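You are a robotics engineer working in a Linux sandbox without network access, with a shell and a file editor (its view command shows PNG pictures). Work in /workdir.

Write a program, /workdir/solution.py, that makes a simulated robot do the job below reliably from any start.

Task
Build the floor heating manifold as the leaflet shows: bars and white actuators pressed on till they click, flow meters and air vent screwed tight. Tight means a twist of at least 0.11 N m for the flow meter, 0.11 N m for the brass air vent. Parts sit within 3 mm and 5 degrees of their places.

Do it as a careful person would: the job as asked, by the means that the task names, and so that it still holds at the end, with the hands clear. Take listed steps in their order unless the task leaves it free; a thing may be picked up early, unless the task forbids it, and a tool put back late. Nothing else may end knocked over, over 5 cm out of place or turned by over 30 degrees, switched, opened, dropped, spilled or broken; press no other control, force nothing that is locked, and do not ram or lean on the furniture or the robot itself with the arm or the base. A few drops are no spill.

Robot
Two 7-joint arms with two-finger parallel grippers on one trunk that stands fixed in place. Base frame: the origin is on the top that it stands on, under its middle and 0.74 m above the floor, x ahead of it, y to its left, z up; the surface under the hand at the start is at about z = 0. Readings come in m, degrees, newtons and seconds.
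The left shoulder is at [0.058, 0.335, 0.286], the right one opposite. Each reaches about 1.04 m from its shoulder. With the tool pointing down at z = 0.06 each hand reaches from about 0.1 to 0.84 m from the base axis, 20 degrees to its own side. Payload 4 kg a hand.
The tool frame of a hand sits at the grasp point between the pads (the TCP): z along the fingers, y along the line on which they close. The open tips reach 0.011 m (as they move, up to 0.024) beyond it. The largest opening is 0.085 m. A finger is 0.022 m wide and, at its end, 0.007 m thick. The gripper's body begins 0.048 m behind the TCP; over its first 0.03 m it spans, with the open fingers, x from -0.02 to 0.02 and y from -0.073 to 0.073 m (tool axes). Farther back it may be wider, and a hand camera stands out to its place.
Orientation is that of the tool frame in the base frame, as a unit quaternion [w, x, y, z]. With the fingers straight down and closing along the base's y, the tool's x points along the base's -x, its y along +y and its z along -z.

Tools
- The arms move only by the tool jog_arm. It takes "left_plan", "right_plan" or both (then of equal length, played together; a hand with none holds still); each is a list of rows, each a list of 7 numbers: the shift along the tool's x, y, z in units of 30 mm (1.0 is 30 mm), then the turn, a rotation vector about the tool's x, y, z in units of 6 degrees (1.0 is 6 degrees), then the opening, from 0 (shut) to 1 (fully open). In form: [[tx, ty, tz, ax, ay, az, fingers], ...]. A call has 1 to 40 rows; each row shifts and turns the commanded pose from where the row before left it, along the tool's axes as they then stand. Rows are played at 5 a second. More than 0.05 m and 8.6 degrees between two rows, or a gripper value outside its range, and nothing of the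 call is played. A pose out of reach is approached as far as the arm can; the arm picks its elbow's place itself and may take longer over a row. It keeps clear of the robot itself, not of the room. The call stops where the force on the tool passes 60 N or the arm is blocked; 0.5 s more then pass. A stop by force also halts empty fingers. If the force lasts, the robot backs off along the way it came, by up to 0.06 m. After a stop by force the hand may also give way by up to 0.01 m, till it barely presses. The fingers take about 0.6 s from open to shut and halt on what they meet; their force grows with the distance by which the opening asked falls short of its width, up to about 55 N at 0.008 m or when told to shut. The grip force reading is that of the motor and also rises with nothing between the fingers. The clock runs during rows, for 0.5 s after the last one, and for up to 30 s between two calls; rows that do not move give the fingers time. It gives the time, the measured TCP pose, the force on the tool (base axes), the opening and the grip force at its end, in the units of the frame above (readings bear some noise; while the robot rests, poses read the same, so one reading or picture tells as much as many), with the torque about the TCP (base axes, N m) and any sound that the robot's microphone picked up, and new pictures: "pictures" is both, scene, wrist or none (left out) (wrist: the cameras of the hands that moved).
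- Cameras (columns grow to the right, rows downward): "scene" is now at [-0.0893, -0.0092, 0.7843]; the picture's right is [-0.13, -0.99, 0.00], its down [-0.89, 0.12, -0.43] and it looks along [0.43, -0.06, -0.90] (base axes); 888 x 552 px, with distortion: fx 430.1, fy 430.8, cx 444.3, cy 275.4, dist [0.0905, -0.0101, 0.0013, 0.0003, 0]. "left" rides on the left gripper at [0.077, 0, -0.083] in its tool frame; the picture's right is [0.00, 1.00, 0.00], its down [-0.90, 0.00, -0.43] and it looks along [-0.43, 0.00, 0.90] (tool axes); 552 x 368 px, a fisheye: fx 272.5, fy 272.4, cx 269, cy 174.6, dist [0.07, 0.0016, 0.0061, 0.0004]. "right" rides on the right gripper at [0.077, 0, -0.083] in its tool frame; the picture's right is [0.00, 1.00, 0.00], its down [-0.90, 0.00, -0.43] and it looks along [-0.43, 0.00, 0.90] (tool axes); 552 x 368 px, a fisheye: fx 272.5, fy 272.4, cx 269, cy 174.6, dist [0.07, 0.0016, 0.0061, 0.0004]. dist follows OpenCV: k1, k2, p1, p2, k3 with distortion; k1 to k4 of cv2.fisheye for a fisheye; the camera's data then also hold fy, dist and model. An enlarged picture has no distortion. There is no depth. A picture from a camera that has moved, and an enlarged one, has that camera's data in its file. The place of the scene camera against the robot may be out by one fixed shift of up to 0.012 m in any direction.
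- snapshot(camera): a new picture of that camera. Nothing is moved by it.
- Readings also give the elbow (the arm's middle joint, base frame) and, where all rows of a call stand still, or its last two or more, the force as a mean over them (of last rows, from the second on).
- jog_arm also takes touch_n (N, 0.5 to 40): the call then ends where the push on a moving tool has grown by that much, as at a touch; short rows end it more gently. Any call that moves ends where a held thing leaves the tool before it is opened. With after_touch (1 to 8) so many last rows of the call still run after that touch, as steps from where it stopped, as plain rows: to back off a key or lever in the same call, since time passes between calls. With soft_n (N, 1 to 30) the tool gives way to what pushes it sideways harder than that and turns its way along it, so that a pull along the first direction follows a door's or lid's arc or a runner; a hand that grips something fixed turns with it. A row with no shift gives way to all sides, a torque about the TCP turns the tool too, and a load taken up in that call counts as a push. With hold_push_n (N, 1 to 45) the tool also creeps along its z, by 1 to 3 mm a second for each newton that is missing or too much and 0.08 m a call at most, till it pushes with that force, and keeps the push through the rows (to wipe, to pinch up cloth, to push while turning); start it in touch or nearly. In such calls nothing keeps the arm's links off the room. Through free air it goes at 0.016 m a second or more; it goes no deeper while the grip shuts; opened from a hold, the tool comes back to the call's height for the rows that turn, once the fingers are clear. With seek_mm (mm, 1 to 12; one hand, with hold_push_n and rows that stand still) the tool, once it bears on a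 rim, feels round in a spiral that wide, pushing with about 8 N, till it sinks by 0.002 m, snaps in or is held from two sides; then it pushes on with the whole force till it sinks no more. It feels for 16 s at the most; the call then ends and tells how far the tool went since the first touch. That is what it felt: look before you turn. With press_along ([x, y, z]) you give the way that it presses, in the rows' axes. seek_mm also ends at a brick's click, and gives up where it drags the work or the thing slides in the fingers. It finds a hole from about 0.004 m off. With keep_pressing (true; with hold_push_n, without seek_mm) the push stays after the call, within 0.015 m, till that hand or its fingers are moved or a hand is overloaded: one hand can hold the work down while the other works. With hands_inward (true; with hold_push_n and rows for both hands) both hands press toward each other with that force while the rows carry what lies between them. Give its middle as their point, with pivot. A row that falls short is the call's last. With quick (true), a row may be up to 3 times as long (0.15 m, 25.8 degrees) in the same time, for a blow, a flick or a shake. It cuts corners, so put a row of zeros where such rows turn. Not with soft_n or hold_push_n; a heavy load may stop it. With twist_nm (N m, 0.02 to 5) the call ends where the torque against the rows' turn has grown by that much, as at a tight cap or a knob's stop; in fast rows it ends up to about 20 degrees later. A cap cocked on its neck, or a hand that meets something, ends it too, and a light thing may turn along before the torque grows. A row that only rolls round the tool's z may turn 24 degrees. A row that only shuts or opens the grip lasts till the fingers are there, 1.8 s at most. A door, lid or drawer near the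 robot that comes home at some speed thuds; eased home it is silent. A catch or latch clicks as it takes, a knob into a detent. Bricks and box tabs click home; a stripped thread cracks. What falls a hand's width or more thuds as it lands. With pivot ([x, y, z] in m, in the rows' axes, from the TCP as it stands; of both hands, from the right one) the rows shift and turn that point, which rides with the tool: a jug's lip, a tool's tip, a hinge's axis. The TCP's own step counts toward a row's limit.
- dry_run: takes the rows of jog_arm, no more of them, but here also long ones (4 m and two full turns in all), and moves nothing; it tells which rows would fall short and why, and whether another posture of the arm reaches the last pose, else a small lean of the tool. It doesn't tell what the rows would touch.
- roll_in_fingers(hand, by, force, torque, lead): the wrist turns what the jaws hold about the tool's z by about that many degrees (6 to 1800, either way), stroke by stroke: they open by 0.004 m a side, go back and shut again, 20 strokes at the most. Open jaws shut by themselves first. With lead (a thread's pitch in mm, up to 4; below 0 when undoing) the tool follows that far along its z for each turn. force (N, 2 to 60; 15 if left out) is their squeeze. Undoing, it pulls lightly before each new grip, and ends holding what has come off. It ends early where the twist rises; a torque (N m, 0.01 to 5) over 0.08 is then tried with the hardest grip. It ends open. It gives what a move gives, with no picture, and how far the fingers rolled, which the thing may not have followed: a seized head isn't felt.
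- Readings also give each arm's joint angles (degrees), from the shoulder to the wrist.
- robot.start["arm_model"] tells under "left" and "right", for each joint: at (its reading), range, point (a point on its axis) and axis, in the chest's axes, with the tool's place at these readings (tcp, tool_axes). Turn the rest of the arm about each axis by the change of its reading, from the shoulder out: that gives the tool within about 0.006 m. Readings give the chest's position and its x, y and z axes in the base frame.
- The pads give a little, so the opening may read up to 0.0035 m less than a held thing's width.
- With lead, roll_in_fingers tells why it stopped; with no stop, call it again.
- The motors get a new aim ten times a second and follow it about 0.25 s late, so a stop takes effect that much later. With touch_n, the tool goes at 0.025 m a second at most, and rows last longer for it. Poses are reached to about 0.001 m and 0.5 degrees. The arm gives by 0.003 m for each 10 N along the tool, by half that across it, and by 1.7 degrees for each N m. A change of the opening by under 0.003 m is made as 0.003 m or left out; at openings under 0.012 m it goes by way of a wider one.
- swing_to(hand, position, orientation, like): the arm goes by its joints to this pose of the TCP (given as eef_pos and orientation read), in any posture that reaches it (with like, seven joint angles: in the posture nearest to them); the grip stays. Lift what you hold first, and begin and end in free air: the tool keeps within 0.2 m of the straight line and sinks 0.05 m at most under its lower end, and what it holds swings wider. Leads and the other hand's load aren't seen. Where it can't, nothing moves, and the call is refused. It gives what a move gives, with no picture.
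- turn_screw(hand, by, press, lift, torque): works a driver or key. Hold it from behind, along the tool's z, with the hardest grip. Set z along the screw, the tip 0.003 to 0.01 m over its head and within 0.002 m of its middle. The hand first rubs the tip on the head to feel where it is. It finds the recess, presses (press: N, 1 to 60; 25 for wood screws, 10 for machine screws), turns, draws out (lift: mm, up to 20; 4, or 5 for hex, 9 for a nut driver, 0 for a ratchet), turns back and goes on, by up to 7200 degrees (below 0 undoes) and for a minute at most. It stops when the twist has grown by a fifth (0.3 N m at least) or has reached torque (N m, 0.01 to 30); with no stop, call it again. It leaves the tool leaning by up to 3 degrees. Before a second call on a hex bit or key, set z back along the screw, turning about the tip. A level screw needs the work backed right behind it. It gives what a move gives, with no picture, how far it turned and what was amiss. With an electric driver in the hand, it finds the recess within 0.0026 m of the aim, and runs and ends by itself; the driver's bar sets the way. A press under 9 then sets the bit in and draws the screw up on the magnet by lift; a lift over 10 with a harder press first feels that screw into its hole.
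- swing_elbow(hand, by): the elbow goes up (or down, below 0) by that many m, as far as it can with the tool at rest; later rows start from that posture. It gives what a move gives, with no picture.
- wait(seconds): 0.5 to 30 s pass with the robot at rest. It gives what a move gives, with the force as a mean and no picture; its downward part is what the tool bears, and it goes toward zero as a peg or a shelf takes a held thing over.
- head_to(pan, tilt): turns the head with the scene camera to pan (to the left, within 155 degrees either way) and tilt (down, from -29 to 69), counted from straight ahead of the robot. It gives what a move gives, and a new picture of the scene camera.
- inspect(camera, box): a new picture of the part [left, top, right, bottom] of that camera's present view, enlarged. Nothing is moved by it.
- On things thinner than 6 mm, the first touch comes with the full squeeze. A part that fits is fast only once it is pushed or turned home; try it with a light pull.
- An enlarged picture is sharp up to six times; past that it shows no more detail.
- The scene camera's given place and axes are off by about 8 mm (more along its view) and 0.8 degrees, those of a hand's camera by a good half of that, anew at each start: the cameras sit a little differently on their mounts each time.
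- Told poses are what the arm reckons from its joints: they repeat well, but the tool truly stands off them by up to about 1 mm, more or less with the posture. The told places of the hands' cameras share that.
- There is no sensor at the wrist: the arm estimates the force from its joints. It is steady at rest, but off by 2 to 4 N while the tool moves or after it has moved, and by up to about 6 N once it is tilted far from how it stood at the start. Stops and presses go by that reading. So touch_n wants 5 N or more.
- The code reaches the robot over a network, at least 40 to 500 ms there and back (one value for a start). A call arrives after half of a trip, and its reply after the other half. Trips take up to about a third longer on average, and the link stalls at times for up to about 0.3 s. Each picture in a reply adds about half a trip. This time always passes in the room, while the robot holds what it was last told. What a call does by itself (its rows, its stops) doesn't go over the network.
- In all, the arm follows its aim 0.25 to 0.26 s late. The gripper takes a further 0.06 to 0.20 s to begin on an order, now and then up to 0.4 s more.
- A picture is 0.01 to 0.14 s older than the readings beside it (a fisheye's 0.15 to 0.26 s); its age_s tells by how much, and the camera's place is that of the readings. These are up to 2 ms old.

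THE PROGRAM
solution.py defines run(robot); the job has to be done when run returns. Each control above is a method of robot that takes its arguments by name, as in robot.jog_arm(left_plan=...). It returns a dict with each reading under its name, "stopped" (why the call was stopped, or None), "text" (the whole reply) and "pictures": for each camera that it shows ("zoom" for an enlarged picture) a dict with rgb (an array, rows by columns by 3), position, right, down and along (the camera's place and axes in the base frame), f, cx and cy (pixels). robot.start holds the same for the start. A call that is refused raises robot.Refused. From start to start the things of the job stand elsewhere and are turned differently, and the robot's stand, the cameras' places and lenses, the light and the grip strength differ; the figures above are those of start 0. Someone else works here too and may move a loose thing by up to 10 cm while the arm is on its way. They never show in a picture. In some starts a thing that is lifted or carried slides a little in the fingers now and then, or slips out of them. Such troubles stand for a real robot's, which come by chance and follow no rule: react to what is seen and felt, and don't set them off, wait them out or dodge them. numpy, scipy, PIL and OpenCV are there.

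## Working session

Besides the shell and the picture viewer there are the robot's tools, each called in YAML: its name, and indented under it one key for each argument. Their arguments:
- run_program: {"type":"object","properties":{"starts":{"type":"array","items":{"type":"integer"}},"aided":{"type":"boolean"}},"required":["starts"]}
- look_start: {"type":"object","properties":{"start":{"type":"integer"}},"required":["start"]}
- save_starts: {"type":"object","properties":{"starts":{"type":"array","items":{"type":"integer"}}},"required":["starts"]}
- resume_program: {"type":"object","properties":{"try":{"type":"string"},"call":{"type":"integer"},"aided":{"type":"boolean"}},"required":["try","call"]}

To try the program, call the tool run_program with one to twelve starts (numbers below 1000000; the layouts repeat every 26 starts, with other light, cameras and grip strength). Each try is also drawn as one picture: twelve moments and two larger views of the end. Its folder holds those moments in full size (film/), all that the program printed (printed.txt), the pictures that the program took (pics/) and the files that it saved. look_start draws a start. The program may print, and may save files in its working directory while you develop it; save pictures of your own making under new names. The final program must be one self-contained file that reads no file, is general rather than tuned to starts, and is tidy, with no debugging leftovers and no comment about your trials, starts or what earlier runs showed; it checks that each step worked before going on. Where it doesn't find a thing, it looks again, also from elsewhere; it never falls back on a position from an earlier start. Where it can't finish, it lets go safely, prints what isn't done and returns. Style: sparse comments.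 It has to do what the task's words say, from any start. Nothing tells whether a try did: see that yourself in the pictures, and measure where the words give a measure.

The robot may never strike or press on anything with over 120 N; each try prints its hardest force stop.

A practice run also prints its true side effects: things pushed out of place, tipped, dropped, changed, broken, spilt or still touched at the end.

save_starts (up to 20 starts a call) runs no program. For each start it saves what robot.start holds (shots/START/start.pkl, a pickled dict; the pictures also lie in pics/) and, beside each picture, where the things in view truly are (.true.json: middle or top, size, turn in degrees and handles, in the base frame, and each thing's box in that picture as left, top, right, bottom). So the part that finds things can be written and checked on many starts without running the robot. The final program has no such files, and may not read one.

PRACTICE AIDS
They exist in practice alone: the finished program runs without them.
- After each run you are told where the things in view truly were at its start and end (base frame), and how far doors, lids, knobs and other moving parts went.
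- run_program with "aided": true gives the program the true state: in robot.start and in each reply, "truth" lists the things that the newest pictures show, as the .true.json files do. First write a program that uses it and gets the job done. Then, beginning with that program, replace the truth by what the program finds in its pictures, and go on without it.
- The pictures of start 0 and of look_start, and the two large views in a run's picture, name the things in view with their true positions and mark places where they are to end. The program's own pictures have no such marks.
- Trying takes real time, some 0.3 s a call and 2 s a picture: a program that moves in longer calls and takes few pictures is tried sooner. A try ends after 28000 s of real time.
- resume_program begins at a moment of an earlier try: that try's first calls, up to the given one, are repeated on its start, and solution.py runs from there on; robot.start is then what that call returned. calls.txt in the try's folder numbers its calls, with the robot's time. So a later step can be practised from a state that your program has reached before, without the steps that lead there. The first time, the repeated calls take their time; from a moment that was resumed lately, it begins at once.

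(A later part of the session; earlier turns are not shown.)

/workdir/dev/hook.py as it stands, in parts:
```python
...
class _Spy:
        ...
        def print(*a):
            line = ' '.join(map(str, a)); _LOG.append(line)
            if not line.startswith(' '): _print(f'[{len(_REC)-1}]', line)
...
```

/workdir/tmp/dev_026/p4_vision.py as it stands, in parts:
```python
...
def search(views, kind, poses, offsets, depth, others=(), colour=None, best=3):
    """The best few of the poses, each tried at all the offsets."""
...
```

run_program:
  starts: [1004,1010,1011,1012,1013,1014,1015,1016,1017,1018,1019,1020]
  aided: true

```text
start 1004: the program ran to its end; ended at 2714 s after 1074 calls; force stops 0; side effects: mf vent on the floor; picture: runs/026_start1004/film.png
truly, at the start (base frame, m): red manifold bar middle [0.369, -0.118, 0.018], turned -86.0 degrees; blue manifold bar middle [0.256, -0.456, 0.018], turned 169.0 degrees; flow meter middle [0.27, 0.143, 0.012], turned 130.0 degrees; valve actuator middle [0.399, -0.59, 0.02], turned 64.0 degrees; flow meter middle [0.334, 0.239, 0.012], turned 12.0 degrees; valve actuator middle [0.025, -0.453, 0.02], turned -44.0 degrees; flow meter middle [0.248, 0.056, 0.012], turned -78.0 degrees; valve actuator middle [0.218, -0.688, 0.02], turned 100.0 degrees; brass air vent middle [0.015, 0.109, 0.015], turned -88.0 degrees; manifold leaflet middle [0.538, -0.153, 0.133], turned -93.0 degrees
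truly, at the end (base frame, m): red manifold bar middle [0.292, -0.221, 0.052], turned -90.0 degrees; blue manifold bar middle [0.198, -0.221, 0.052], turned -90.0 degrees; flow meter middle [0.292, -0.175, 0.095], turned -58.0 degrees; valve actuator middle [0.399, -0.59, 0.02], turned 64.0 degrees; flow meter middle [0.292, -0.225, 0.095], turned -58.0 degrees; valve actuator middle [0.025, -0.453, 0.02], turned -44.0 degrees; flow meter middle [0.292, -0.275, 0.095], turned -58.0 degrees; valve actuator middle [0.218, -0.688, 0.02], turned 100.0 degrees
[229] flow meter: the flow meter slipped out of the fingers
[371] air vent: the air vent slipped out of the fingers
[408] air vent: the air vent slipped out of the fingers
[452] air vent: the fingers shut to 29 mm on the air vent
[492] air vent: the air vent stands 12 mm over its seat
[493] air vent: the air vent slipped out of the fingers
[606] air vent: no air vent is to be found
[672] air vent: no air vent is to be found
[799] air vent: no air vent is to be found
[867] air vent: no air vent is to be found
[965] air vent: no air vent is to be found
[1074] air vent: no air vent is to be found
[1074] Not fitted: air vent, actuator, actuator, actuator
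[1074] calls 1074 cpu 329 wall 2801

start 1010: the program ran to its end; ended at 3647 s after 1654 calls; force stops 0; side effects: mf actuator0 on the floor; picture: runs/026_start1010/film.png
truly, at the start (base frame, m): red manifold bar middle [0.442, 0.101, 0.018], turned 154.0 degrees; blue manifold bar middle [0.295, -0.66, 0.018], turned 27.0 degrees; flow meter middle [0.43, -0.31, 0.012], turned -95.0 degrees; valve actuator middle [0.276, -0.451, 0.02], turned -101.0 degrees; flow meter middle [0.219, 0.098, 0.012], turned -127.0 degrees; valve actuator middle [0.407, -0.499, 0.02], turned 32.0 degrees; flow meter middle [0.223, -0.047, 0.012], turned -120.0 degrees; valve actuator middle [0.133, -0.494, 0.02], turned -129.0 degrees; brass air vent middle [0.353, -0.046, 0.015], turned 35.0 degrees; manifold leaflet middle [0.575, -0.224, 0.133], turned -86.0 degrees; water pump pliers middle [0.66, -0.661, 0.008], turned -76.0 degrees
truly, at the end (base frame, m): red manifold bar middle [0.342, -0.221, 0.052], turned -90.0 degrees; blue manifold bar middle [0.248, -0.221, 0.052], turned -90.0 degrees; flow meter middle [0.342, -0.275, 0.095], turned -63.0 degrees; valve actuator middle [-0.111, 0.261, -0.714], turned -87.0 degrees; flow meter middle [0.342, -0.175, 0.095], turned 0.0 degrees; valve actuator middle [0.248, -0.225, 0.092], turned 60.0 degrees; flow meter middle [0.342, -0.225, 0.095], turned 53.0 degrees; valve actuator middle [0.248, -0.175, 0.092], turned 162.0 degrees; brass air vent middle [0.342, -0.327, 0.094], turned 151.0 degrees
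[348] actuator: the actuator slipped out of the fingers
[387] actuator: swing_to was refused: it found no way there; nothing moved
[397] actuator: the actuator slipped out of the fingers
[518] actuator: the actuator slipped out of the fingers
[609] actuator: no actuator is to be found
[784] actuator: no actuator is to be found
[941] actuator: no actuator is to be found
[1149] actuator: no actuator is to be found
[1267] actuator: no actuator is to be found
[1423] actuator: no actuator is to be found
[1508] actuator: there is no way to look there
[1654] actuator: no actuator is to be found
[1654] Not fitted: actuator
[1654] calls 1654 cpu 486 wall 3726

start 1011: the program ran to its end; ended at 1601 s after 546 calls; force stops 0; side effects: none; picture: runs/026_start1011/film.png
truly, at the start (base frame, m): red manifold bar middle [0.418, 0.185, 0.018], turned 25.0 degrees; blue manifold bar middle [0.4, -0.586, 0.018], turned 165.0 degrees; flow meter middle [0.129, 0.172, 0.012], turned 36.0 degrees; valve actuator middle [0.319, -0.383, 0.02], turned -21.0 degrees; flow meter middle [0.338, 0.009, 0.012], turned 63.0 degrees; valve actuator middle [0.169, -0.371, 0.02], turned -115.0 degrees; flow meter middle [0.183, 0.068, 0.011], turned -158.0 degrees; valve actuator middle [0.063, -0.483, 0.02], turned 33.0 degrees; brass air vent middle [0.205, 0.123, 0.015], turned 133.0 degrees; manifold leaflet middle [0.528, -0.218, 0.133], turned -93.0 degrees
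truly, at the end (base frame, m): red manifold bar middle [0.292, -0.171, 0.052], turned -90.0 degrees; blue manifold bar middle [0.198, -0.171, 0.052], turned -90.0 degrees; flow meter middle [0.292, -0.225, 0.095], turned 126.0 degrees; valve actuator middle [0.198, -0.125, 0.092], turned 108.0 degrees; flow meter middle [0.292, -0.175, 0.095], turned -58.0 degrees; valve actuator middle [0.198, -0.175, 0.092], turned 89.0 degrees; flow meter middle [0.292, -0.125, 0.095], turned 12.0 degrees; valve actuator middle [0.198, -0.225, 0.092], turned 118.0 degrees; brass air vent middle [0.292, -0.277, 0.094], turned 21.0 degrees
[281] flow meter: the flow meter slipped out of the fingers
[546] The manifold is built.
[546] calls 546 cpu 186 wall 1906

start 1012: the program ran to its end; ended at 1520 s after 530 calls; force stops 0; side effects: none; picture: runs/026_start1012/film.png
truly, at the start (base frame, m): red manifold bar middle [0.17, 0.441, 0.018], turned -4.0 degrees; blue manifold bar middle [0.369, -0.297, 0.018], turned 80.0 degrees; flow meter middle [0.234, 0.353, 0.012], turned 80.0 degrees; valve actuator middle [0.223, -0.107, 0.02], turned -115.0 degrees; flow meter middle [0.181, 0.327, 0.012], turned -85.0 degrees; valve actuator middle [0.404, -0.044, 0.02], turned 19.0 degrees; flow meter middle [0.25, 0.533, 0.012], turned -125.0 degrees; valve actuator middle [0.125, -0.222, 0.02], turned 15.0 degrees; brass air vent middle [0.365, 0.265, 0.015], turned 128.0 degrees; manifold leaflet middle [0.554, 0.063, 0.133], turned -90.0 degrees
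truly, at the end (base frame, m): red manifold bar middle [0.292, 0.079, 0.052], turned -90.0 degrees; blue manifold bar middle [0.198, 0.079, 0.052], turned -90.0 degrees; flow meter middle [0.292, 0.075, 0.095], turned 13.0 degrees; valve actuator middle [0.198, 0.125, 0.092], turned 134.0 degrees; flow meter middle [0.292, 0.025, 0.095], turned 15.0 degrees; valve actuator middle [0.198, 0.075, 0.092], turned -119.0 degrees; flow meter middle [0.292, 0.125, 0.095], turned 103.0 degrees; valve actuator middle [0.198, 0.025, 0.092], turned -131.0 degrees; brass air vent middle [0.292, -0.027, 0.094], turned 158.0 degrees
[10] looking round: the board or the leaflet is not to be seen
[342] air vent: the air vent slipped out of the fingers
[530] The manifold is built.
[530] calls 530 cpu 208 wall 1852

start 1013: the program ran to its end; ended at 1366 s after 499 calls; force stops 0; side effects: none; picture: runs/026_start1013/film.png
truly, at the start (base frame, m): red manifold bar middle [0.509, 0.191, 0.018], turned 54.0 degrees; blue manifold bar middle [0.452, -0.639, 0.018], turned 68.0 degrees; flow meter middle [0.344, 0.062, 0.012], turned -133.0 degrees; valve actuator middle [0.416, -0.292, 0.02], turned -120.0 degrees; flow meter middle [0.247, 0.14, 0.012], turned 84.0 degrees; valve actuator middle [0.255, -0.609, 0.02], turned 114.0 degrees; flow meter middle [0.169, 0.203, 0.012], turned -34.0 degrees; valve actuator middle [0.311, -0.413, 0.02], turned 54.0 degrees; brass air vent middle [0.424, -0.112, 0.015], turned -117.0 degrees; manifold leaflet middle [0.571, -0.164, 0.133], turned -89.0 degrees
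truly, at the end (base frame, m): red manifold bar middle [0.342, -0.171, 0.052], turned -90.0 degrees; blue manifold bar middle [0.248, -0.171, 0.052], turned -90.0 degrees; flow meter middle [0.342, -0.225, 0.095], turned 69.0 degrees; valve actuator middle [0.248, -0.225, 0.092], turned -155.0 degrees; flow meter middle [0.342, -0.125, 0.095], turned 5.0 degrees; valve actuator middle [0.248, -0.125, 0.092], turned 109.0 degrees; flow meter middle [0.342, -0.175, 0.095], turned -69.0 degrees; valve actuator middle [0.248, -0.175, 0.092], turned 131.0 degrees; brass air vent middle [0.342, -0.277, 0.094], turned 169.0 degrees
[356] actuator: no way was found for the left hand
[447] actuator: the actuator slipped out of the fingers
[499] The manifold is built.
[499] calls 499 cpu 162 wall 1622

start 1014: the program ran to its end; ended at 1414 s after 471 calls; force stops 0; side effects: none; picture: runs/026_start1014/film.png
truly, at the start (base frame, m): red manifold bar middle [0.415, 0.292, 0.018], turned -116.0 degrees; blue manifold bar middle [0.319, -0.288, 0.018], turned -175.0 degrees; flow meter middle [0.168, -0.018, 0.012], turned -105.0 degrees; valve actuator middle [0.321, -0.432, 0.02], turned 5.0 degrees; flow meter middle [0.123, 0.219, 0.012], turned -42.0 degrees; valve actuator middle [0.495, -0.43, 0.02], turned -100.0 degrees; flow meter middle [0.224, 0.349, 0.012], turned -121.0 degrees; valve actuator middle [0.421, -0.175, 0.02], turned 80.0 degrees; brass air vent middle [0.245, 0.156, 0.015], turned 167.0 degrees; manifold leaflet middle [0.576, -0.112, 0.133], turned -86.0 degrees
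truly, at the end (base frame, m): red manifold bar middle [0.342, -0.071, 0.052], turned -90.0 degrees; blue manifold bar middle [0.248, -0.071, 0.052], turned -90.0 degrees; flow meter middle [0.342, -0.025, 0.095], turned -96.0 degrees; valve actuator middle [0.248, -0.075, 0.092], turned -78.0 degrees; flow meter middle [0.342, -0.125, 0.095], turned -58.0 degrees; valve actuator middle [0.248, -0.125, 0.092], turned -120.0 degrees; flow meter middle [0.342, -0.075, 0.095], turned -46.0 degrees; valve actuator middle [0.248, -0.025, 0.092], turned -69.0 degrees; brass air vent middle [0.342, -0.177, 0.094], turned 91.0 degrees
[471] The manifold is built.
[471] calls 471 cpu 172 wall 1701

start 1015: the program ran to its end; ended at 1469 s after 543 calls; force stops 0; side effects: none; picture: runs/026_start1015/film.png
truly, at the start (base frame, m): red manifold bar middle [0.387, 0.395, 0.018], turned -25.0 degrees; blue manifold bar middle [0.325, -0.51, 0.018], turned -82.0 degrees; flow meter middle [0.139, 0.105, 0.012], turned 36.0 degrees; valve actuator middle [0.543, -0.331, 0.02], turned -56.0 degrees; flow meter middle [0.41, 0.016, 0.012], turned 78.0 degrees; valve actuator middle [0.083, -0.163, 0.02], turned 170.0 degrees; flow meter middle [0.274, 0.157, 0.012], turned -89.0 degrees; valve actuator middle [0.135, -0.428, 0.02], turned -89.0 degrees; brass air vent middle [0.326, 0.254, 0.015], turned 162.0 degrees; manifold leaflet middle [0.589, -0.007, 0.133], turned -87.0 degrees
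truly, at the end (base frame, m): red manifold bar middle [0.342, -0.071, 0.052], turned -90.0 degrees; blue manifold bar middle [0.248, -0.071, 0.052], turned -90.0 degrees; flow meter middle [0.342, -0.075, 0.095], turned -57.0 degrees; valve actuator middle [0.248, -0.125, 0.092], turned -61.0 degrees; flow meter middle [0.342, -0.125, 0.095], turned -129.0 degrees; valve actuator middle [0.248, -0.025, 0.092], turned 179.0 degrees; flow meter middle [0.342, -0.025, 0.095], turned -174.0 degrees; valve actuator middle [0.248, -0.075, 0.092], turned -125.0 degrees; brass air vent middle [0.342, -0.177, 0.094], turned 89.0 degrees
[147] flow meter: no way was found for the left hand
[168] flow meter: the flow meter slipped out of the fingers
[312] flow meter: the flow meter slipped out of the fingers
[543] The manifold is built.
[543] calls 543 cpu 191 wall 1797

start 1016: the program ran to its end; ended at 1227 s after 453 calls; force stops 0; side effects: none; picture: runs/026_start1016/film.png
truly, at the start (base frame, m): red manifold bar middle [0.385, 0.169, 0.018], turned -171.0 degrees; blue manifold bar middle [0.442, -0.503, 0.018], turned 55.0 degrees; flow meter middle [0.303, 0.374, 0.012], turned -8.0 degrees; valve actuator middle [0.443, -0.173, 0.02], turned -32.0 degrees; flow meter middle [0.105, 0.203, 0.012], turned -134.0 degrees; valve actuator middle [0.313, -0.34, 0.02], turned 87.0 degrees; flow meter middle [0.203, 0.096, 0.012], turned -21.0 degrees; valve actuator middle [0.234, -0.433, 0.02], turned -104.0 degrees; brass air vent middle [0.115, 0.116, 0.015], turned 7.0 degrees; manifold leaflet middle [0.587, -0.088, 0.133], turned -90.0 degrees
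truly, at the end (base frame, m): red manifold bar middle [0.342, -0.071, 0.052], turned -90.0 degrees; blue manifold bar middle [0.248, -0.071, 0.052], turned -90.0 degrees; flow meter middle [0.342, -0.025, 0.095], turned -56.0 degrees; valve actuator middle [0.248, -0.075, 0.092], turned 161.0 degrees; flow meter middle [0.342, -0.125, 0.095], turned 42.0 degrees; valve actuator middle [0.248, -0.025, 0.092], turned -167.0 degrees; flow meter middle [0.342, -0.075, 0.095], turned 31.0 degrees; valve actuator middle [0.248, -0.125, 0.092], turned -132.0 degrees; brass air vent middle [0.342, -0.177, 0.094], turned -29.0 degrees
[453] The manifold is built.
[453] calls 453 cpu 160 wall 1534

start 1017: the program ran to its end; ended at 1444 s after 500 calls; force stops 0; side effects: none; picture: runs/026_start1017/film.png
truly, at the start (base frame, m): red manifold bar middle [0.261, 0.029, 0.018], turned 10.0 degrees; blue manifold bar middle [0.317, -0.595, 0.018], turned -159.0 degrees; flow meter middle [0.438, -0.102, 0.012], turned -86.0 degrees; valve actuator middle [0.171, -0.104, 0.02], turned 107.0 degrees; flow meter middle [0.333, 0.155, 0.012], turned -15.0 degrees; valve actuator middle [0.242, -0.35, 0.02], turned -19.0 degrees; flow meter middle [0.463, 0.133, 0.012], turned -88.0 degrees; valve actuator middle [0.157, -0.397, 0.02], turned -17.0 degrees; brass air vent middle [0.246, 0.122, 0.015], turned -72.0 degrees; manifold leaflet middle [0.583, -0.222, 0.133], turned -89.0 degrees
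truly, at the end (base frame, m): red manifold bar middle [0.342, -0.171, 0.052], turned -90.0 degrees; blue manifold bar middle [0.248, -0.171, 0.052], turned -90.0 degrees; flow meter middle [0.342, -0.225, 0.095], turned 93.0 degrees; valve actuator middle [0.248, -0.225, 0.092], turned 48.0 degrees; flow meter middle [0.342, -0.125, 0.095], turned 31.0 degrees; valve actuator middle [0.248, -0.125, 0.092], turned -168.0 degrees; flow meter middle [0.342, -0.175, 0.095], turned -1.0 degrees; valve actuator middle [0.248, -0.175, 0.092], turned 119.0 degrees; brass air vent middle [0.342, -0.277, 0.094], turned 62.0 degrees
[500] The manifold is built.
[500] calls 500 cpu 165 wall 1772

start 1018: the program ran to its end; ended at 1415 s after 465 calls; force stops 0; side effects: none; picture: runs/026_start1018/film.png
truly, at the start (base frame, m): red manifold bar middle [0.367, 0.498, 0.018], turned 21.0 degrees; blue manifold bar middle [0.408, -0.294, 0.018], turned -166.0 degrees; flow meter middle [0.462, 0.343, 0.012], turned 138.0 degrees; valve actuator middle [0.296, -0.191, 0.02], turned 171.0 degrees; flow meter middle [0.338, 0.335, 0.012], turned 19.0 degrees; valve actuator middle [0.17, 0.012, 0.02], turned -112.0 degrees; flow meter middle [0.162, 0.313, 0.012], turned -120.0 degrees; valve actuator middle [0.21, -0.324, 0.02], turned -137.0 degrees; brass air vent middle [0.141, 0.131, 0.015], turned 82.0 degrees; manifold leaflet middle [0.596, 0.037, 0.133], turned -96.0 degrees
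truly, at the end (base frame, m): red manifold bar middle [0.342, 0.029, 0.052], turned -90.0 degrees; blue manifold bar middle [0.248, 0.029, 0.052], turned -90.0 degrees; flow meter middle [0.342, 0.025, 0.095], turned -14.0 degrees; valve actuator middle [0.248, 0.075, 0.092], turned -90.0 degrees; flow meter middle [0.342, 0.075, 0.095], turned 91.0 degrees; valve actuator middle [0.248, 0.025, 0.092], turned -82.0 degrees; flow meter middle [0.342, -0.025, 0.095], turned -120.0 degrees; valve actuator middle [0.248, -0.025, 0.092], turned -90.0 degrees; brass air vent middle [0.342, -0.077, 0.094], turned 2.0 degrees
[465] The manifold is built.
[465] calls 465 cpu 156 wall 1708

start 1019: the program ran to its end; ended at 1594 s after 614 calls; force stops 0; side effects: none; picture: runs/026_start1019/film.png
truly, at the start (base frame, m): red manifold bar middle [0.34, 0.151, 0.018], turned -1.0 degrees; blue manifold bar middle [0.168, -0.529, 0.018], turned -15.0 degrees; flow meter middle [0.249, -0.056, 0.012], turned -15.0 degrees; valve actuator middle [0.253, -0.403, 0.02], turned -160.0 degrees; flow meter middle [0.041, 0.231, 0.012], turned 79.0 degrees; valve actuator middle [0.367, -0.524, 0.02], turned 157.0 degrees; flow meter middle [0.405, -0.006, 0.012], turned 158.0 degrees; valve actuator middle [0.017, -0.68, 0.02], turned -157.0 degrees; brass air vent middle [0.162, 0.002, 0.015], turned 48.0 degrees; manifold leaflet middle [0.518, -0.265, 0.133], turned -88.0 degrees
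truly, at the end (base frame, m): red manifold bar middle [0.292, -0.221, 0.052], turned -90.0 degrees; blue manifold bar middle [0.198, -0.221, 0.052], turned -90.0 degrees; flow meter middle [0.292, -0.175, 0.095], turned -46.0 degrees; valve actuator middle [0.198, -0.175, 0.092], turned 156.0 degrees; flow meter middle [0.292, -0.275, 0.095], turned -91.0 degrees; valve actuator middle [0.198, -0.225, 0.092], turned -121.0 degrees; flow meter middle [0.292, -0.225, 0.095], turned -141.0 degrees; valve actuator middle [0.198, -0.275, 0.092], turned -121.0 degrees; brass air vent middle [0.292, -0.327, 0.094], turned -30.0 degrees
[308] flow meter: the fingers found nothing to turn
[392] air vent: the air vent slipped out of the fingers
[614] The manifold is built.
[614] calls 614 cpu 187 wall 1930

start 1020: the program ran to its end; ended at 1365 s after 501 calls; force stops 0; side effects: none; picture: runs/026_start1020/film.png
truly, at the start (base frame, m): red manifold bar middle [0.336, 0.248, 0.018], turned 105.0 degrees; blue manifold bar middle [0.218, -0.548, 0.018], turned -17.0 degrees; flow meter middle [0.41, 0.024, 0.012], turned 136.0 degrees; valve actuator middle [0.339, -0.66, 0.02], turned -101.0 degrees; flow meter middle [0.063, 0.239, 0.012], turned -131.0 degrees; valve actuator middle [0.41, -0.488, 0.02], turned -56.0 degrees; flow meter middle [0.154, -0.074, 0.012], turned 111.0 degrees; valve actuator middle [0.313, -0.387, 0.02], turned 96.0 degrees; brass air vent middle [0.322, 0.078, 0.015], turned -154.0 degrees; manifold leaflet middle [0.596, -0.171, 0.133], turned -87.0 degrees
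truly, at the end (base frame, m): red manifold bar middle [0.342, -0.171, 0.052], turned -90.0 degrees; blue manifold bar middle [0.248, -0.171, 0.052], turned -90.0 degrees; flow meter middle [0.342, -0.225, 0.095], turned -153.0 degrees; valve actuator middle [0.248, -0.175, 0.092], turned -120.0 degrees; flow meter middle [0.342, -0.125, 0.095], turned 57.0 degrees; valve actuator middle [0.248, -0.225, 0.092], turned -119.0 degrees; flow meter middle [0.342, -0.175, 0.095], turned -75.0 degrees; valve actuator middle [0.248, -0.125, 0.092], turned 102.0 degrees; brass air vent middle [0.342, -0.277, 0.094], turned 92.0 degrees
[501] The manifold is built.
[501] calls 501 cpu 171 wall 1709
```

```bash
cd /workdir; awk '/\[35[0-9]\]/{f=1} /\[52[0-9]\]/{exit} f' runs/026_start1004/log.txt | grep -v '^        \|refit_board\|observe $' | cut -c1-185
```

```text
      [350] roll_in_fingers fingers rolled: 720.0
      [351] roll_in_fingers fingers rolled: 395.0 stopped: the twist at the wrist rose to the torque asked for
  [351] 1105s cpu 0.0 tighten [ 291.9 -274.5  122.1] q [66. 56. -7. 50.  6. 74.  6.]
  [353] 1108s cpu 16.0 build ======== flow meter DONE rolled 1115.0
  [355] 1114s cpu 0.1 travel left [399.4 320.5 660.8] z [ 7.1  0.  -7.1] q [  4. -18.  -0.  70.   3.  83.  -3.] cost 0.00 n 1
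  [357] 1121s cpu 0.1 travel right [ 73.9 107.2 146.1] z [-2.   0.  -9.8] q [ 77.  29.  -4. 101. -13.  52. 108.] cost 0.39 n 219
  [358] 1121s cpu 0.6 confirm air vent 0.60 at [ 16.1 108.2  14.7] -> 0.88
  [361] 1137s cpu 0.0 travel right [ 14.8 129.6 138.9] z [ 0.1 -2.2 -9.7] q [ 76.  45. -35.  82.  22.  73. -22.] cost 6.50 n 24
  [365] 1140s cpu 0.2 approach air vent err [ 0.5  0.1 -0.3] tilt 88.0/88 F [0.6 0.6 1.3]
  [367] 1145s cpu 5.8 grip right w 28.8 p [-26.6   0.   23.9] axis [ 55.3  -0.  -14.8]
  [370] 1148s cpu 0.3 check_held right w 28.8 p [-25.4   0.2  24.2] axis [ 55.1  -0.3 -15.6] score 0.90 err [ 0.2 -0.1  1.1] tilt 87.3/88
      [371] swing_to heard: thud stopped (right hand): the held thing left the tool; the commanded pose is now the measured one
  [371] travel FAILED the air vent slipped out of the fingers
  [371] put_down FAILED the air vent slipped out of the fingers
  [371] build FAILED the air vent slipped out of the fingers
air vent: the air vent slipped out of the fingers
  [373] 1160s cpu 0.0 travel right [ 399.5 -320.1  659.7] z [ 7.  -0.  -7.1] q [  4. -18.  -0.  70.   3.  83.  -3.] cost 0.00 n 1
  [375] 1168s cpu 0.1 travel left [265.9 127.1 233. ] z [-1.5 -1.5 -9.8] q [ 26.   5.  -6. 118. -13.  61. 110.] cost 0.29 n 333
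  [377] 1171s cpu 0.0 travel left [388.4  80.2 147.4] z [-1.5 -1.5 -9.8] q [ 28.  27.   0. 104. -15.  53. 116.] cost 0.09 n 418
  [378] 1171s cpu 0.5 confirm air vent 1.69 at [347.2  38.5  14.7] -> 0.86
  [380] 1177s cpu 0.0 travel left [340.5  21.  138.7] z [  0.1   0.4 -10. ] q [ 48.  27.  -2. 105.   3.  49.  58.] cost 0.84 n 210
  [384] 1180s cpu 0.2 approach air vent err [-0.2 -0.  -0.3] tilt 88.0/88 F [ 1.6 -1.2  0.2]
  [386] 1185s cpu 0.9 grip left w 28.8 p [12.  -0.  14.3] axis [-57.3  -0.   -0. ]
  [389] 1187s cpu 0.3 check_held left w 28.8 p [11.8  0.1 13.5] axis [-57.3  -0.3   0.7] score 0.74 err [ 0.  -0.2  0.5] tilt 88.7/88
  [393] 1200s cpu 0.1 travel left [340.   16.5 109.3] z [ 0.  -8.7 -4.9] q [   9.   46.   -0.  138. -101.   61.    4.] cost 3.43 n 16
  [394] 1200s cpu 0.3 check_held left w 28.8 p [11.8  0.1 13.5] axis [-57.3  -0.2   0.9] score 0.66 err [ 0.1  0.5 -1. ] tilt 30.6/30
  [396] 1207s cpu 0.0 travel right [340.3 -43.5 184.2] z [ 0.   5.1 -8.6] q [ 26.  15.   2. 126. -51.  38. -73.] cost 0.96 n 126
  [399] 1208s cpu 0.9 check_held left w 28.8 p [11.5  0.2 13.9] axis [-57.3   0.    0.8] score 0.66 err [ 0.4 -0.2 -0.7] tilt 30.4/30
  [406] 1224s cpu 0.0 travel left [399.9 320.2 660.3] z [ 7.1  0.  -7.1] q [  2. -18.  -1.  70.   2.  83.  -3.] cost 0.00 n 1
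  [406] 1224s cpu 4.6 hand_over right w 30.4 p [ 0.   0.  52.1] axis [ -0.   -0.  -57.3] at [340.6 -15.9 136.9]
      [408] swing_to heard: thud stopped (right hand): the held thing left the tool; the commanded pose is now the measured one
  [408] travel FAILED the air vent slipped out of the fingers
  [408] set_on FAILED the air vent slipped out of the fingers
  [408] build FAILED the air vent slipped out of the fingers
air vent: the air vent slipped out of the fingers
  [410] 1236s cpu 0.0 travel right [ 354.5 -285.4  239.3] z [-4.9 -1.5 -8.6] q [ 11.  26.   0.  95.   3.  90. -54.] cost 0.17 n 354
  [411] 1236s cpu 0.6 on_seat NONE
  [412] 1241s cpu 0.0 travel right [294.7 -82.4 232.9] z [ 1.5  1.5 -9.8] q [ 41.   2.  -6. 121.   1.  45.  -3.] cost 0.17 n 453
  [415] 1251s cpu 0.0 travel right [ 354.  -239.3  157.4] z [-1.5  1.4 -9.8] q [  7.  17.  -0. 119. -12.  52. 135.] cost 0.47 n 490
  [417] 1254s cpu 0.0 travel right [ 346.7 -314.6  100.3] z [-2.8  7.  -6.6] q [-29.  44.  -1. 111. -30.  69. 138.] cost 1.72 n 594
  [419] 1258s cpu 0.1 travel right [ 395.3 -168.1  140.5] z [-4.6 -3.8 -8. ] q [29. 46. -2. 81.  7. 89. 98.] cost 1.83 n 418
  [420] 1258s cpu 1.3 examine air vent at [ 313.4 -197.2   30. ] NONE
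  [424] 1268s cpu 0.1 travel right [ 410.9 -755.7  157.7] z [ 1.4 -1.4 -9.8] q [-51.  33.   1.  92.  -3.  44.   8.] cost 0.30 n 429
  [426] 1271s cpu 0.0 travel right [ 408.3 -816.4  162.5] z [ 3.2  3.4 -8.8] q [-67.  55.   0.  53. -26.  86. -20.] cost 1.82 n 437
  [429] 1278s cpu 0.0 travel right [ 455.9 -759.5  165.6] z [-1.8 -4.2 -8.9] q [-34.  41.  -0.  81.  32.  58.  63.] cost 1.91 n 423
  [430] 1278s cpu 4.0 examine air vent at [ 452.  -797.5   30. ] NONE
  [431] 1286s cpu 0.0 travel right [ 399.9 -320.   659.7] z [ 7.1 -0.  -7.1] q [  3. -18.  -1.  70.   2.  83.  -2.] cost 0.00 n 1
  [433] 1290s cpu 0.0 travel right [ 358.2 -362.9  273. ] z [-1.7  4.1 -8.9] q [-24.  15.   1. 102. -18.  84. -16.] cost 1.65 n 438
  [435] 1296s cpu 0.0 travel right [ 383.5 -206.   157.4] z [ 1.5  1.5 -9.8] q [ 13.  12.  -3. 128. -10.  31.  38.] cost 0.21 n 530
  [437] 1300s cpu 0.0 travel right [ 421.  -129.1  165.5] z [ 1.7 -4.1 -8.9] q [ 46.  31.  -2. 100.  28.  64.  71.] cost 1.81 n 489
  [440] 1306s cpu 0.0 travel right [ 399.9 -320.5  659.6] z [ 7.1 -0.  -7. ] q [  3. -18.  -0.  70.   3.  82.  -3.] cost 0.00 n 1
  [442] 1311s cpu 0.1 travel left [ 379.8 -185.4  161.8] z [ 3.2  3.5 -8.8] q [70. 58. -2. 46. 26. 90. 18.] cost 1.84 n 312
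  [443] 1311s cpu 5.2 examine air vent at [ 425.9 -165.5   30. ] score 0.72 [192.9  73.7  23.4] err [ 0.  -0.1  0.4] tilt 138.5/139
  [446] 1328s cpu 0.0 travel left [ 429.5 -151.6  152.1] z [  0.  -0. -10.] q [ 51.  48.  -4.  62.   3.  70. 132.] cost 10.90 n 67
  [450] 1331s cpu 0.3 approach air vent err [-0.   0.2  0.4] tilt 138.5/139 F [ 1.4 -2.   0.4]
  [452] grip FAILED the fingers shut to 29 mm on the air vent
  [452] build FAILED the fingers shut to 29 mm on the air vent
air vent: the fingers shut to 29 mm on the air vent
  [457] 1349s cpu 0.1 travel left [399.6 319.9 660. ] z [ 7.1  0.  -7.1] q [  4. -18.  -0.  70.   3.  83.  -3.] cost 0.00 n 1
  [459] 1354s cpu 0.1 travel right [ 354.4 -285.   239. ] z [-4.8 -1.5 -8.6] q [ 11.  26.  -1.  95.   3.  90. -55.] cost 0.18 n 354
  [460] 1354s cpu 0.7 on_seat NONE
  [462] 1360s cpu 0.0 travel right [ 397.8 -108.7  155.2] z [ 1.4 -1.5 -9.8] q [ 42.  23.   0. 110.  16.  48. -98.] cost 0.20 n 513
  [463] 1360s cpu 0.7 confirm air vent 0.72 at [ 438.  -150.8   23.4] -> 0.47
  [474] 1384s cpu 0.1 travel right [ 433.6 -154.   161.9] z [  0.  -0. -10.] q [ 23.  24.  -3. 105.   2.  51. 154.] cost 2.53 n 20
  [478] 1388s cpu 0.2 approach air vent err [-9.7 -0.4  3.2] tilt 0.0/142 F [-0.8  1.3  0. ]
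  [480] 1392s cpu 0.5 grip right w 27.3 p [ 0.   0.  52.1] axis [  0.    0.  -57.3]
  [483] 1395s cpu 0.3 check_held right w 27.3 p [-5.9 -0.1 49.3] axis [ 16.    0.4 -55. ] score 0.47 err [-11.9   0.2   7. ] tilt 16.2/141
  [485] 1399s cpu 0.1 travel right [ 295.5 -334.   185.6] z [-1.4  2.4 -9.6] q [-16.   9.   0. 126. -13.  58. 144.] cost 0.85 n 42
  [486] 1399s cpu 0.4 check_held right w 27.3 p [-5.2 -0.1 48.7] axis [ 15.7   0.4 -55.1] score 0.43 err [-4.5  8.2 10.9] tilt 0.3/125
  [488] 1401s cpu 0.3 check_held right w 27.3 p [-4.6 -0.1 49.1] axis [ 14.8   0.2 -55.3] score 0.44 err [-4.8  8.5 10.3] tilt 0.9/125
      [490] jog_arm stopped in row 4 (right hand): the force on the tool changed by as much as was asked; the commanded pose now lies on the row's line, as far along as the tool got
      [491] jog_arm stopped in row 10 (right hand): the held thing left the tool; the commanded pose is now the measured one
  [492] set_on FAILED the air vent stands 12 mm over its seat
  [492] build FAILED the air vent stands 12 mm over its seat
air vent: the air vent stands 12 mm over its seat
air vent: the air vent slipped out of the fingers
      [495] swing_to heard: thud, thud, thud
  [497] 1421s cpu 0.1 travel right [ 280.  -277.1  249.1] z [ 1.7 -4.1 -9. ] q [ 35.  -2. -12. 126.  26.  68.  75.] cost 0.36 n 354
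  [498] 1421s cpu 0.7 on_seat NONE
  [501] 1430s cpu 0.0 travel right [ 332.3 -369.2  231.9] z [-1.5  1.4 -9.8] q [-15.   8.   0. 114.  -6.  68. 153.] cost 4.51 n 450
  [505] 1439s cpu 0.1 travel right [ 102.8 -818.9  157.2] z [ 2.   0.  -9.8] q [-92.  33.   0.  91. -14.  57. 100.] cost 1.01 n 698
  [510] 1447s cpu 0.0 travel right [  83.4 -761.5  131.3] z [ 6.  -2.1 -7.7] q [-113.   34.    2.  114.  -55.   52.   63.] cost 2.02 n 425
  [516] 1459s cpu 0.1 travel right [ 194.3 -819.2  166.6] z [-4.4 -0.  -9. ] q [-60.  42.   2.  77.  22.  75.  53.] cost 2.12 n 358
  [517] 1459s cpu 0.9 examine air vent at [ 161.3 -820.1   30. ] NONE
```

```bash
cd /workdir; awk '/\[3[2-9][0-9]\]/{f=1} /\[41[0-9]\]/{exit} f' runs/026_start1010/log.txt | grep -v '^        \|refit_board\|observe $' | cut -c1-185; echo ...;  awk '/\[49[0-9]\]/{f=1} /\[53[0-9]\]/{exit} f' runs/026_start1010/log.txt | grep -v '^        \|refit_board\|observe $' | cut -c1-185; grep -h STUCK runs/026*/log.txt
```

```text
  [321] 945s cpu 3.1 travel right [ 341.  -326.7  188.5] z [ -0.   0. -10.] q [-62.  34. -90. 124.  39.  63. 101.] cost 1.45 n 70
  [322] 945s cpu 0.3 check_held right w 30.9 p [-0.7 -1.3 53.9] axis [  0.    0.7 -57.3] score 0.93 err [0.2 0.  0.1] tilt 0.7/1
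  [324] 946s cpu 0.3 check_held right w 30.9 p [-0.8 -1.5 54. ] axis [ -0.1   1.  -57.3] score 0.87 err [ 1.1 -0.6 -0.6] tilt 0.2/1
      [326] jog_arm stopped in row 6 (right hand): the force on the tool changed by as much as was asked; the commanded pose now lies on the row's line, as far along as the tool got
  [326] 950s cpu 4.2 set_on right over seat [ 0.4 -0.2  6.7] F [0.3 1.1 1.1] q [-55.  38. -79. 130.  49.  52.  94.]
  [330] 961s cpu 0.0 start_thread [ 0.1 -0.  61.9] q [-54.  37. -77. 129.  48.  52.  95.]
      [331] roll_in_fingers fingers rolled: 720.0
      [332] roll_in_fingers fingers rolled: 362.0 stopped: the twist at the wrist rose to the torque asked for
  [332] 1046s cpu 0.0 tighten [ 343.3 -327.   122.5] q [  60.   43.   92.  133.  -52.   61. -126.]
  [334] 1048s cpu 14.4 build ======== air vent DONE rolled 1082.0
  [336] 1055s cpu 0.0 travel right [ 192.3 -485.   153.7] z [-2.1  0.  -9.8] q [ -36.    8.    3.  134.   10.   48. -148.] cost 0.57 n 328
  [337] 1055s cpu 0.5 confirm actuator 0.55 at [ 135.9 -484.5   20. ] -> 0.82
  [340] 1064s cpu 0.0 travel right [ 129.5 -539.3  139.7] z [ 0.1  3.2 -9.5] q [-76.  18.   3. 126.  -6.  55. -48.] cost 2.74 n 216
  [344] 1067s cpu 0.2 approach actuator err [ 1.7 -0.7  0. ] tilt 90.0/90 F [ 1.4  0.4 -0.6]
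  [346] 1071s cpu 1.0 grip right w 39.4 p [11.6  0.  12.5] axis [-55.3  -0.   14.8]
      [348] jog_arm stopped in row 1 (right hand): the held thing left the tool; the commanded pose is now the measured one
  [348] build FAILED the actuator slipped out of the fingers
actuator: the actuator slipped out of the fingers
  [351] 1081s cpu 0.0 travel right [ 195.7 -502.9  233. ] z [-2.   0.  -9.8] q [ -43.    0.   -2.  123.    8.   66. -142.] cost 0.33 n 424
  [353] 1084s cpu 0.0 travel right [ 195.8 -496.4  153.9] z [-2.1  0.  -9.8] q [ -41.    9.   -2.  132.   11.   49. -148.] cost 0.21 n 342
  [354] 1084s cpu 0.5 confirm actuator 1.51 at [ 139.5 -495.8   20. ] -> 0.81
  [356] 1090s cpu 0.0 travel right [ 152.5 -522.9  140.4] z [-1.7  1.3 -9.8] q [-90.  16. -38. 131.  17.  50. -87.] cost 2.30 n 217
  [360] 1092s cpu 0.2 approach actuator err [ 1.7 -0.3  0. ] tilt 90.0/90 F [0.  0.  0.2]
  [362] 1097s cpu 1.0 grip right w 39.1 p [12.  -0.  13.1] axis [-57.3   0.   -0. ]
  [365] 1099s cpu 0.3 check_held right w 39.1 p [11.7 -1.  13.3] axis [-57.3   0.3   0.8] score 0.33 err [1.8 0.1 0. ] tilt 90.8/90
  [372] 1116s cpu 1.8 travel right [339.8 157.3 109.3] z [ 3.7  7.9 -4.9] q [  32.   53.  -33.  135.   -3.  -61. -150.] cost 4.28 n 16
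  [373] 1116s cpu 0.3 check_held right w 39.1 p [11.4 -0.8 13. ] axis [-57.2  -0.    3.2] score 0.43 err [0.9 1.  1. ] tilt 32.7/32
  [375] 1120s cpu 0.0 travel left [367.2 213.8 181.1] z [-2.3 -4.9 -8.4] q [ -4.  23.   3. 114. -32.  65. -39.] cost 0.55 n 72
  [378] 1121s cpu 1.1 check_held right w 39.1 p [12.3 -0.6 12. ] axis [-57.2   0.3   2.6] score 0.54 err [-0.1 -0.4  0.2] tilt 32.0/32
      [384] refused swing_to it found no way there; nothing moved
      [385] refused swing_to it found no way there; nothing moved
      [387] refused swing_to it found no way there; nothing moved
  [387] travel FAILED swing_to was refused: it found no way there; nothing moved
   STUCK from park right ways 1 q [  7.  74. -76. 139. -25. -69. -90.] gap [-42.3] [21.]
  [387] hand_over FAILED swing_to was refused: it found no way there; nothing moved
  [387] build FAILED swing_to was refused: it found no way there; nothing moved
actuator: swing_to was refused: it found no way there; nothing moved
  [388] 1134s cpu 0.3 check_held left w 39.1 p [-0.2 -0.2 51.1] axis [  0.3   0.  -57.3] score 0.53 err [-0.3 -0.1  0.1] tilt 32.5/32
  [395] 1150s cpu 0.1 travel right [ 400.3 -319.5  660.1] z [ 7.1  0.1 -7.1] q [  5. -18.   1.  70.   3.  83.  -4.] cost 0.00 n 1
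      [397] swing_to heard: thud stopped (left hand): the held thing left the tool; the commanded pose is now the measured one
  [397] travel FAILED the actuator slipped out of the fingers
  [397] set_on FAILED the actuator slipped out of the fingers
  [397] build FAILED the actuator slipped out of the fingers
actuator: the actuator slipped out of the fingers
  [401] 1161s cpu 0.1 travel left [400.3 320.1 659.8] z [ 7.  -0.1 -7.1] q [  4. -17.   0.  70.   2.  83.  -3.] cost 0.00 n 1
  [402] 1164s cpu 0.0 travel right [ 235.8 -122.5  246. ] z [ 1.8 -4.1 -8.9] q [ 66.  13.  -4. 110.  19.  78.  56.] cost 0.32 n 350
  [403] 1164s cpu 0.9 on_seat NONE
  [405] 1169s cpu 0.0 travel right [303.  -27.4 232.4] z [-0.   2.  -9.8] q [ 44.  10.  -0. 112. -11.  51.  52.] cost 0.33 n 437
  [408] 1174s cpu 0.0 travel right [196.5 -22.8 154.6] z [-0.   2.  -9.8] q [ 61.  11.   1. 130. -12.  30.  40.] cost 0.26 n 421
  [409] 1174s cpu 1.0 confirm actuator 1.43 at [196.7  33.5  20. ] -> 0.75
...
  [490] 1308s cpu 0.4 check_held left w 40.1 p [-0.5 -0.8 52.8] axis [ -0.5   1.  -57.3] score 0.64 err [-0.3  0.2  0.4] tilt 0.4/0
  [492] 1310s cpu 0.3 check_held left w 40.1 p [-0.5 -0.8 52.8] axis [ -0.5   1.1 -57.3] score 0.65 err [-0.1 -0.1  0.4] tilt 0.2/0
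      [494] jog_arm stopped in row 6 (left hand): the force on the tool changed by as much as was asked; the commanded pose now lies on the row's line, as far along as the tool got
  [494] 1314s cpu 2.7 set_on left over seat [0.4 0.1 1.3] F [0.4 0.9 2.9] q [ 64.  49. -16.  68.  12.  66.  41.]
      [495] jog_arm heard: snap
  [496] 1317s cpu 0.0 press True z 66.3 F [-0.1  1.7  1. ]
  [498] 1319s cpu 13.8 build ======== actuator DONE rolled 0
  [499] 1324s cpu 0.0 travel left [400.8 320.7 660. ] z [ 7.1 -0.1 -7.1] q [  3. -18.   0.  70.   2.  83.  -3.] cost 0.00 n 1
  [501] 1332s cpu 0.0 travel right [ 316.1 -404.2  161.4] z [-1.5 -1.5 -9.8] q [  -5.   12.    1.  125.   12.   51. -137.] cost 0.45 n 541
  [502] 1332s cpu 0.9 confirm actuator 0.27 at [ 276.  -443.7   27.2] -> 0.78
  [504] 1338s cpu 0.0 travel right [ 299.6 -469.8  140.2] z [-2.   0.4 -9.8] q [-29.  19.  -2. 121.   5.  52. -78.] cost 1.40 n 380
  [508] 1341s cpu 0.3 approach actuator err [2.5 0.  0. ] tilt 90.0/90 F [ 3.  -0.4 -0.1]
  [510] 1345s cpu 1.4 grip right w 39.1 p [12.  -0.  13.1] axis [-57.3  -0.   -0. ]
  [513] 1347s cpu 0.4 check_held right w 39.1 p [12.1 -1.  13.7] axis [-57.3   0.5   0.9] score 0.47 err [ 1.9  0.5 -0.1] tilt 90.8/90
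      [518] swing_to heard: thud stopped (right hand): the held thing left the tool; the commanded pose is now the measured one
  [518] travel FAILED the actuator slipped out of the fingers
  [518] hand_over FAILED the actuator slipped out of the fingers
  [518] build FAILED the actuator slipped out of the fingers
actuator: the actuator slipped out of the fingers
      [520] swing_to heard: thud, thud, thud, thud
  [522] 1375s cpu 0.1 travel right [ 399.6 -319.5  660.5] z [ 7.1  0.  -7.1] q [  5. -18.   1.  70.   3.  83.  -4.] cost 0.00 n 1
  [523] 1378s cpu 0.0 travel left [331.2 192.2 233.1] z [ 1.5 -1.5 -9.8] q [ 16.  -3.  -5. 126.  -7.  46.  28.] cost 0.18 n 303
  [525] 1382s cpu 0.0 travel left [400.4 320.4 659.4] z [ 7.  -0.1 -7.1] q [  3. -17.  -0.  70.   2.  83.  -2.] cost 0.00 n 1
  [527] 1387s cpu 0.0 travel right [ 259.5 -282.3  303. ] z [ 1.5  1.5 -9.8] q [  0. -21.  -0. 124.  -9.  68.  48.] cost 0.19 n 523
   STUCK from park right ways 1 q [  7.  74. -76. 139. -25. -69. -90.] gap [-42.3] [21.]
   STUCK from hand_over left ways 0 q [  4. -18.   0.  70.   3.  83.  -3.] gap [30.] [30.]
   STUCK from hand_over left ways 0 q [  3. -18.  -0.  70.   2.  83.  -3.] gap [30.] [30.]
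```

```bash
cd /workdir; cat tmp/t_drop.py | cut -c1-220; python3 tmp/t_drop.py '02[56]*' 2>&1 | cut -c1-200; for f in runs/0{16,18,19}*/log.txt; do n=$(grep -c '^[a-z ]*: .*slipped' $f); m=$(grep -c '^[a-z ]*: no .* is to be found' $f); echo -n "$(basename $(dirname $f)):$n/$m "; done
```

```text
import pickle,glob,sys,numpy as np
np.set_printoptions(suppress=True,precision=0,linewidth=200)
for f in sorted(sum((glob.glob(f'/workdir/runs/{a}/rec.pkl') for a in sys.argv[1:]),[])):
    rec=pickle.load(open(f,'rb'));rec=rec[0] if isinstance(rec,tuple) else rec
    for k,(n,a,r) in enumerate(rec):
        if isinstance(r,str): continue
        st=str(r.get('stopped'))
        if 'left the tool' in st or 'thud' in str(r.get('heard')):
            h='left' if '(left' in st or 'left_plan' in a else 'right'
            print(f[14:-8],k,n,'SLIP' if 'left the' in st else '',r.get('heard'),np.array(r.get(h+'_eef_pos',[0]))*1000)
025_start1006 94 jog_arm SLIP None [ 335. -422.   59.]
025_start1006 284 swing_to SLIP None [354. 184.  86.]
025_start1006 306 jog_arm SLIP None [284. 260.  63.]
025_start1006 381 jog_arm SLIP None [ 432. -129.   88.]
025_start1009 311 swing_to SLIP None [329. 107. 108.]
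025_start1009 333 swing_to SLIP None [338. 122. 113.]
025_start1009 503 swing_to SLIP thud [ 434. -400.  176.]
026_start1004 229 swing_to SLIP thud [341. 109. 188.]
026_start1004 371 swing_to SLIP thud [227.  89. 141.]
026_start1004 408 swing_to SLIP thud [337. -54. 197.]
026_start1004 491 jog_arm SLIP None [ 296. -337.  128.]
026_start1004 495 swing_to  thud, thud, thud [ 290. -315.  207.]
026_start1010 348 jog_arm SLIP None [ 130. -518.   74.]
026_start1010 397 swing_to SLIP thud [311.  33. 160.]
026_start1010 518 swing_to SLIP thud [364. 133. 144.]
026_start1010 520 swing_to  thud, thud, thud, thud [524.  71. 265.]
026_start1011 281 swing_to SLIP thud [374. 132. 135.]
026_start1012 342 swing_to SLIP None [ 315. -144.  139.]
026_start1015 168 swing_to SLIP None [338. 147. 128.]
026_start1015 312 jog_arm SLIP None [354. 154.  59.]
026_start1019 392 jog_arm SLIP None [173.  14.  62.]
:/ 018_start10:3/0 018_start11:3/3 018_start12:0/1 018_start13:0/0 018_start14:0/0 018_start15:11/0 018_start16:0/0 018_start3:4/0 018_start6:0/0 018_start9:0/0 019_start10:1/8 019_start12:0/0 019_start17:0/0 019_start18:6/5 019_start19:0/0 019_start20:0/0 019_start21:2/0 019_start22:0/0 019_start23:0/0 019_start24:3/0 grep: runs/016*/log.txt: No such file or directory
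grep: runs/016*/log.txt: No such file or directory
basename: extra operand ‘runs/016_start2’
Try 'basename --help' for more information.
```

```bash
cd /workdir; python3 - <<'EOF'
import re,glob,collections,numpy as np
C=collections.defaultdict(list);W=collections.defaultdict(list);H=collections.defaultdict(list)
for f in sorted(glob.glob('/workdir/runs/0*/log.txt')):
    if int(f.split('/')[3][:3])<18: continue
    kind=None
    for l in open(f):
        m=re.match(r'        (.+?) ([\d.]+) close \[(.*?)\] err \[(.*?)\] tilt ([\d.]+)/(\d+)',l)
        if m:
            e=max(abs(float(x)) for x in m[4].split());bad=e>6 or abs(float(m[5])-float(m[6]))>15
            C[m[1],bad].append(round(float(m[2])%1,2))
        m=re.search(r'approach (.+?) err',l)
        if m: kind=m[1]
        m=re.search(r'(grip|hand_over) \w+ w ([\d.]+) p \[(.*?)\] axis \[(.*?)\]',l)
        if m:
            ax=[float(x) for x in m[4].split()];W[kind,ax[2]<-55].append(float(m[2]))
        m=re.search(r'check_held \w+ w ([\d.]+) p \[(.*?)\] axis \[(.*?)\] score ([\d.]+)',l)
        if m:
            ax=[float(x) for x in m[3].split()];H[kind,ax[2]<-50].append(float(m[4]))
for k in sorted(C): print('close',k,len(C[k]),np.percentile(C[k],[0,2,10,50,100]).round(2), sorted(set(C[k]))[-12:] if k[1] else '')
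for k in sorted(W,key=str): print('width',k,len(W[k]),np.percentile(W[k],[0,2,10,50,100]).round(1))
for k in sorted(H,key=str): print('held',k,len(H[k]),np.percentile(H[k],[0,2,10,50,100]).round(2))
EOF
```

```text
close ('actuator', False) 227 [0.42 0.54 0.68 0.76 0.96] 
close ('actuator', True) 1 [0.3 0.3 0.3 0.3 0.3] [0.3]
close ('air vent', False) 114 [0.55 0.58 0.72 0.88 0.99] 
close ('air vent', True) 1 [0.47 0.47 0.47 0.47 0.47] [0.47]
close ('blue bar', False) 65 [0.66 0.68 0.74 0.85 0.91] 
close ('flow meter', False) 409 [0.   0.71 0.88 0.94 0.99] 
close ('red bar', False) 63 [0.75 0.76 0.84 0.89 0.94] 
width ('actuator', False) 200 [38.7 39.1 39.2 39.5 58.5]
width ('actuator', True) 166 [39.1 39.1 39.2 39.9 40.2]
width ('air vent', False) 73 [28.3 28.3 28.3 28.8 56.4]
width ('air vent', True) 58 [27.3 29.9 30.  30.6 30.9]
width ('blue bar', False) 121 [29.9 29.9 29.9 30.  30.4]
width ('flow meter', False) 190 [24.3 24.3 24.4 24.8 60.5]
width ('flow meter', True) 193 [15.5 15.5 15.6 16.  24.8]
width ('red bar', False) 120 [29.9 29.9 29.9 30.  30.1]
held ('actuator', False) 511 [0.24 0.31 0.4  0.55 0.88]
held ('actuator', True) 283 [0.38 0.43 0.47 0.63 0.71]
held ('air vent', False) 181 [0.59 0.62 0.66 0.73 0.95]
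held ('air vent', True) 103 [0.43 0.47 0.61 0.73 0.93]
held ('blue bar', False) 274 [0.6  0.61 0.67 0.87 0.96]
held ('flow meter', False) 531 [0.48 0.73 0.81 0.89 0.97]
held ('flow meter', True) 342 [0.48 0.57 0.64 0.73 0.89]
held ('red bar', False) 284 [0.6  0.63 0.7  0.9  0.98]
```

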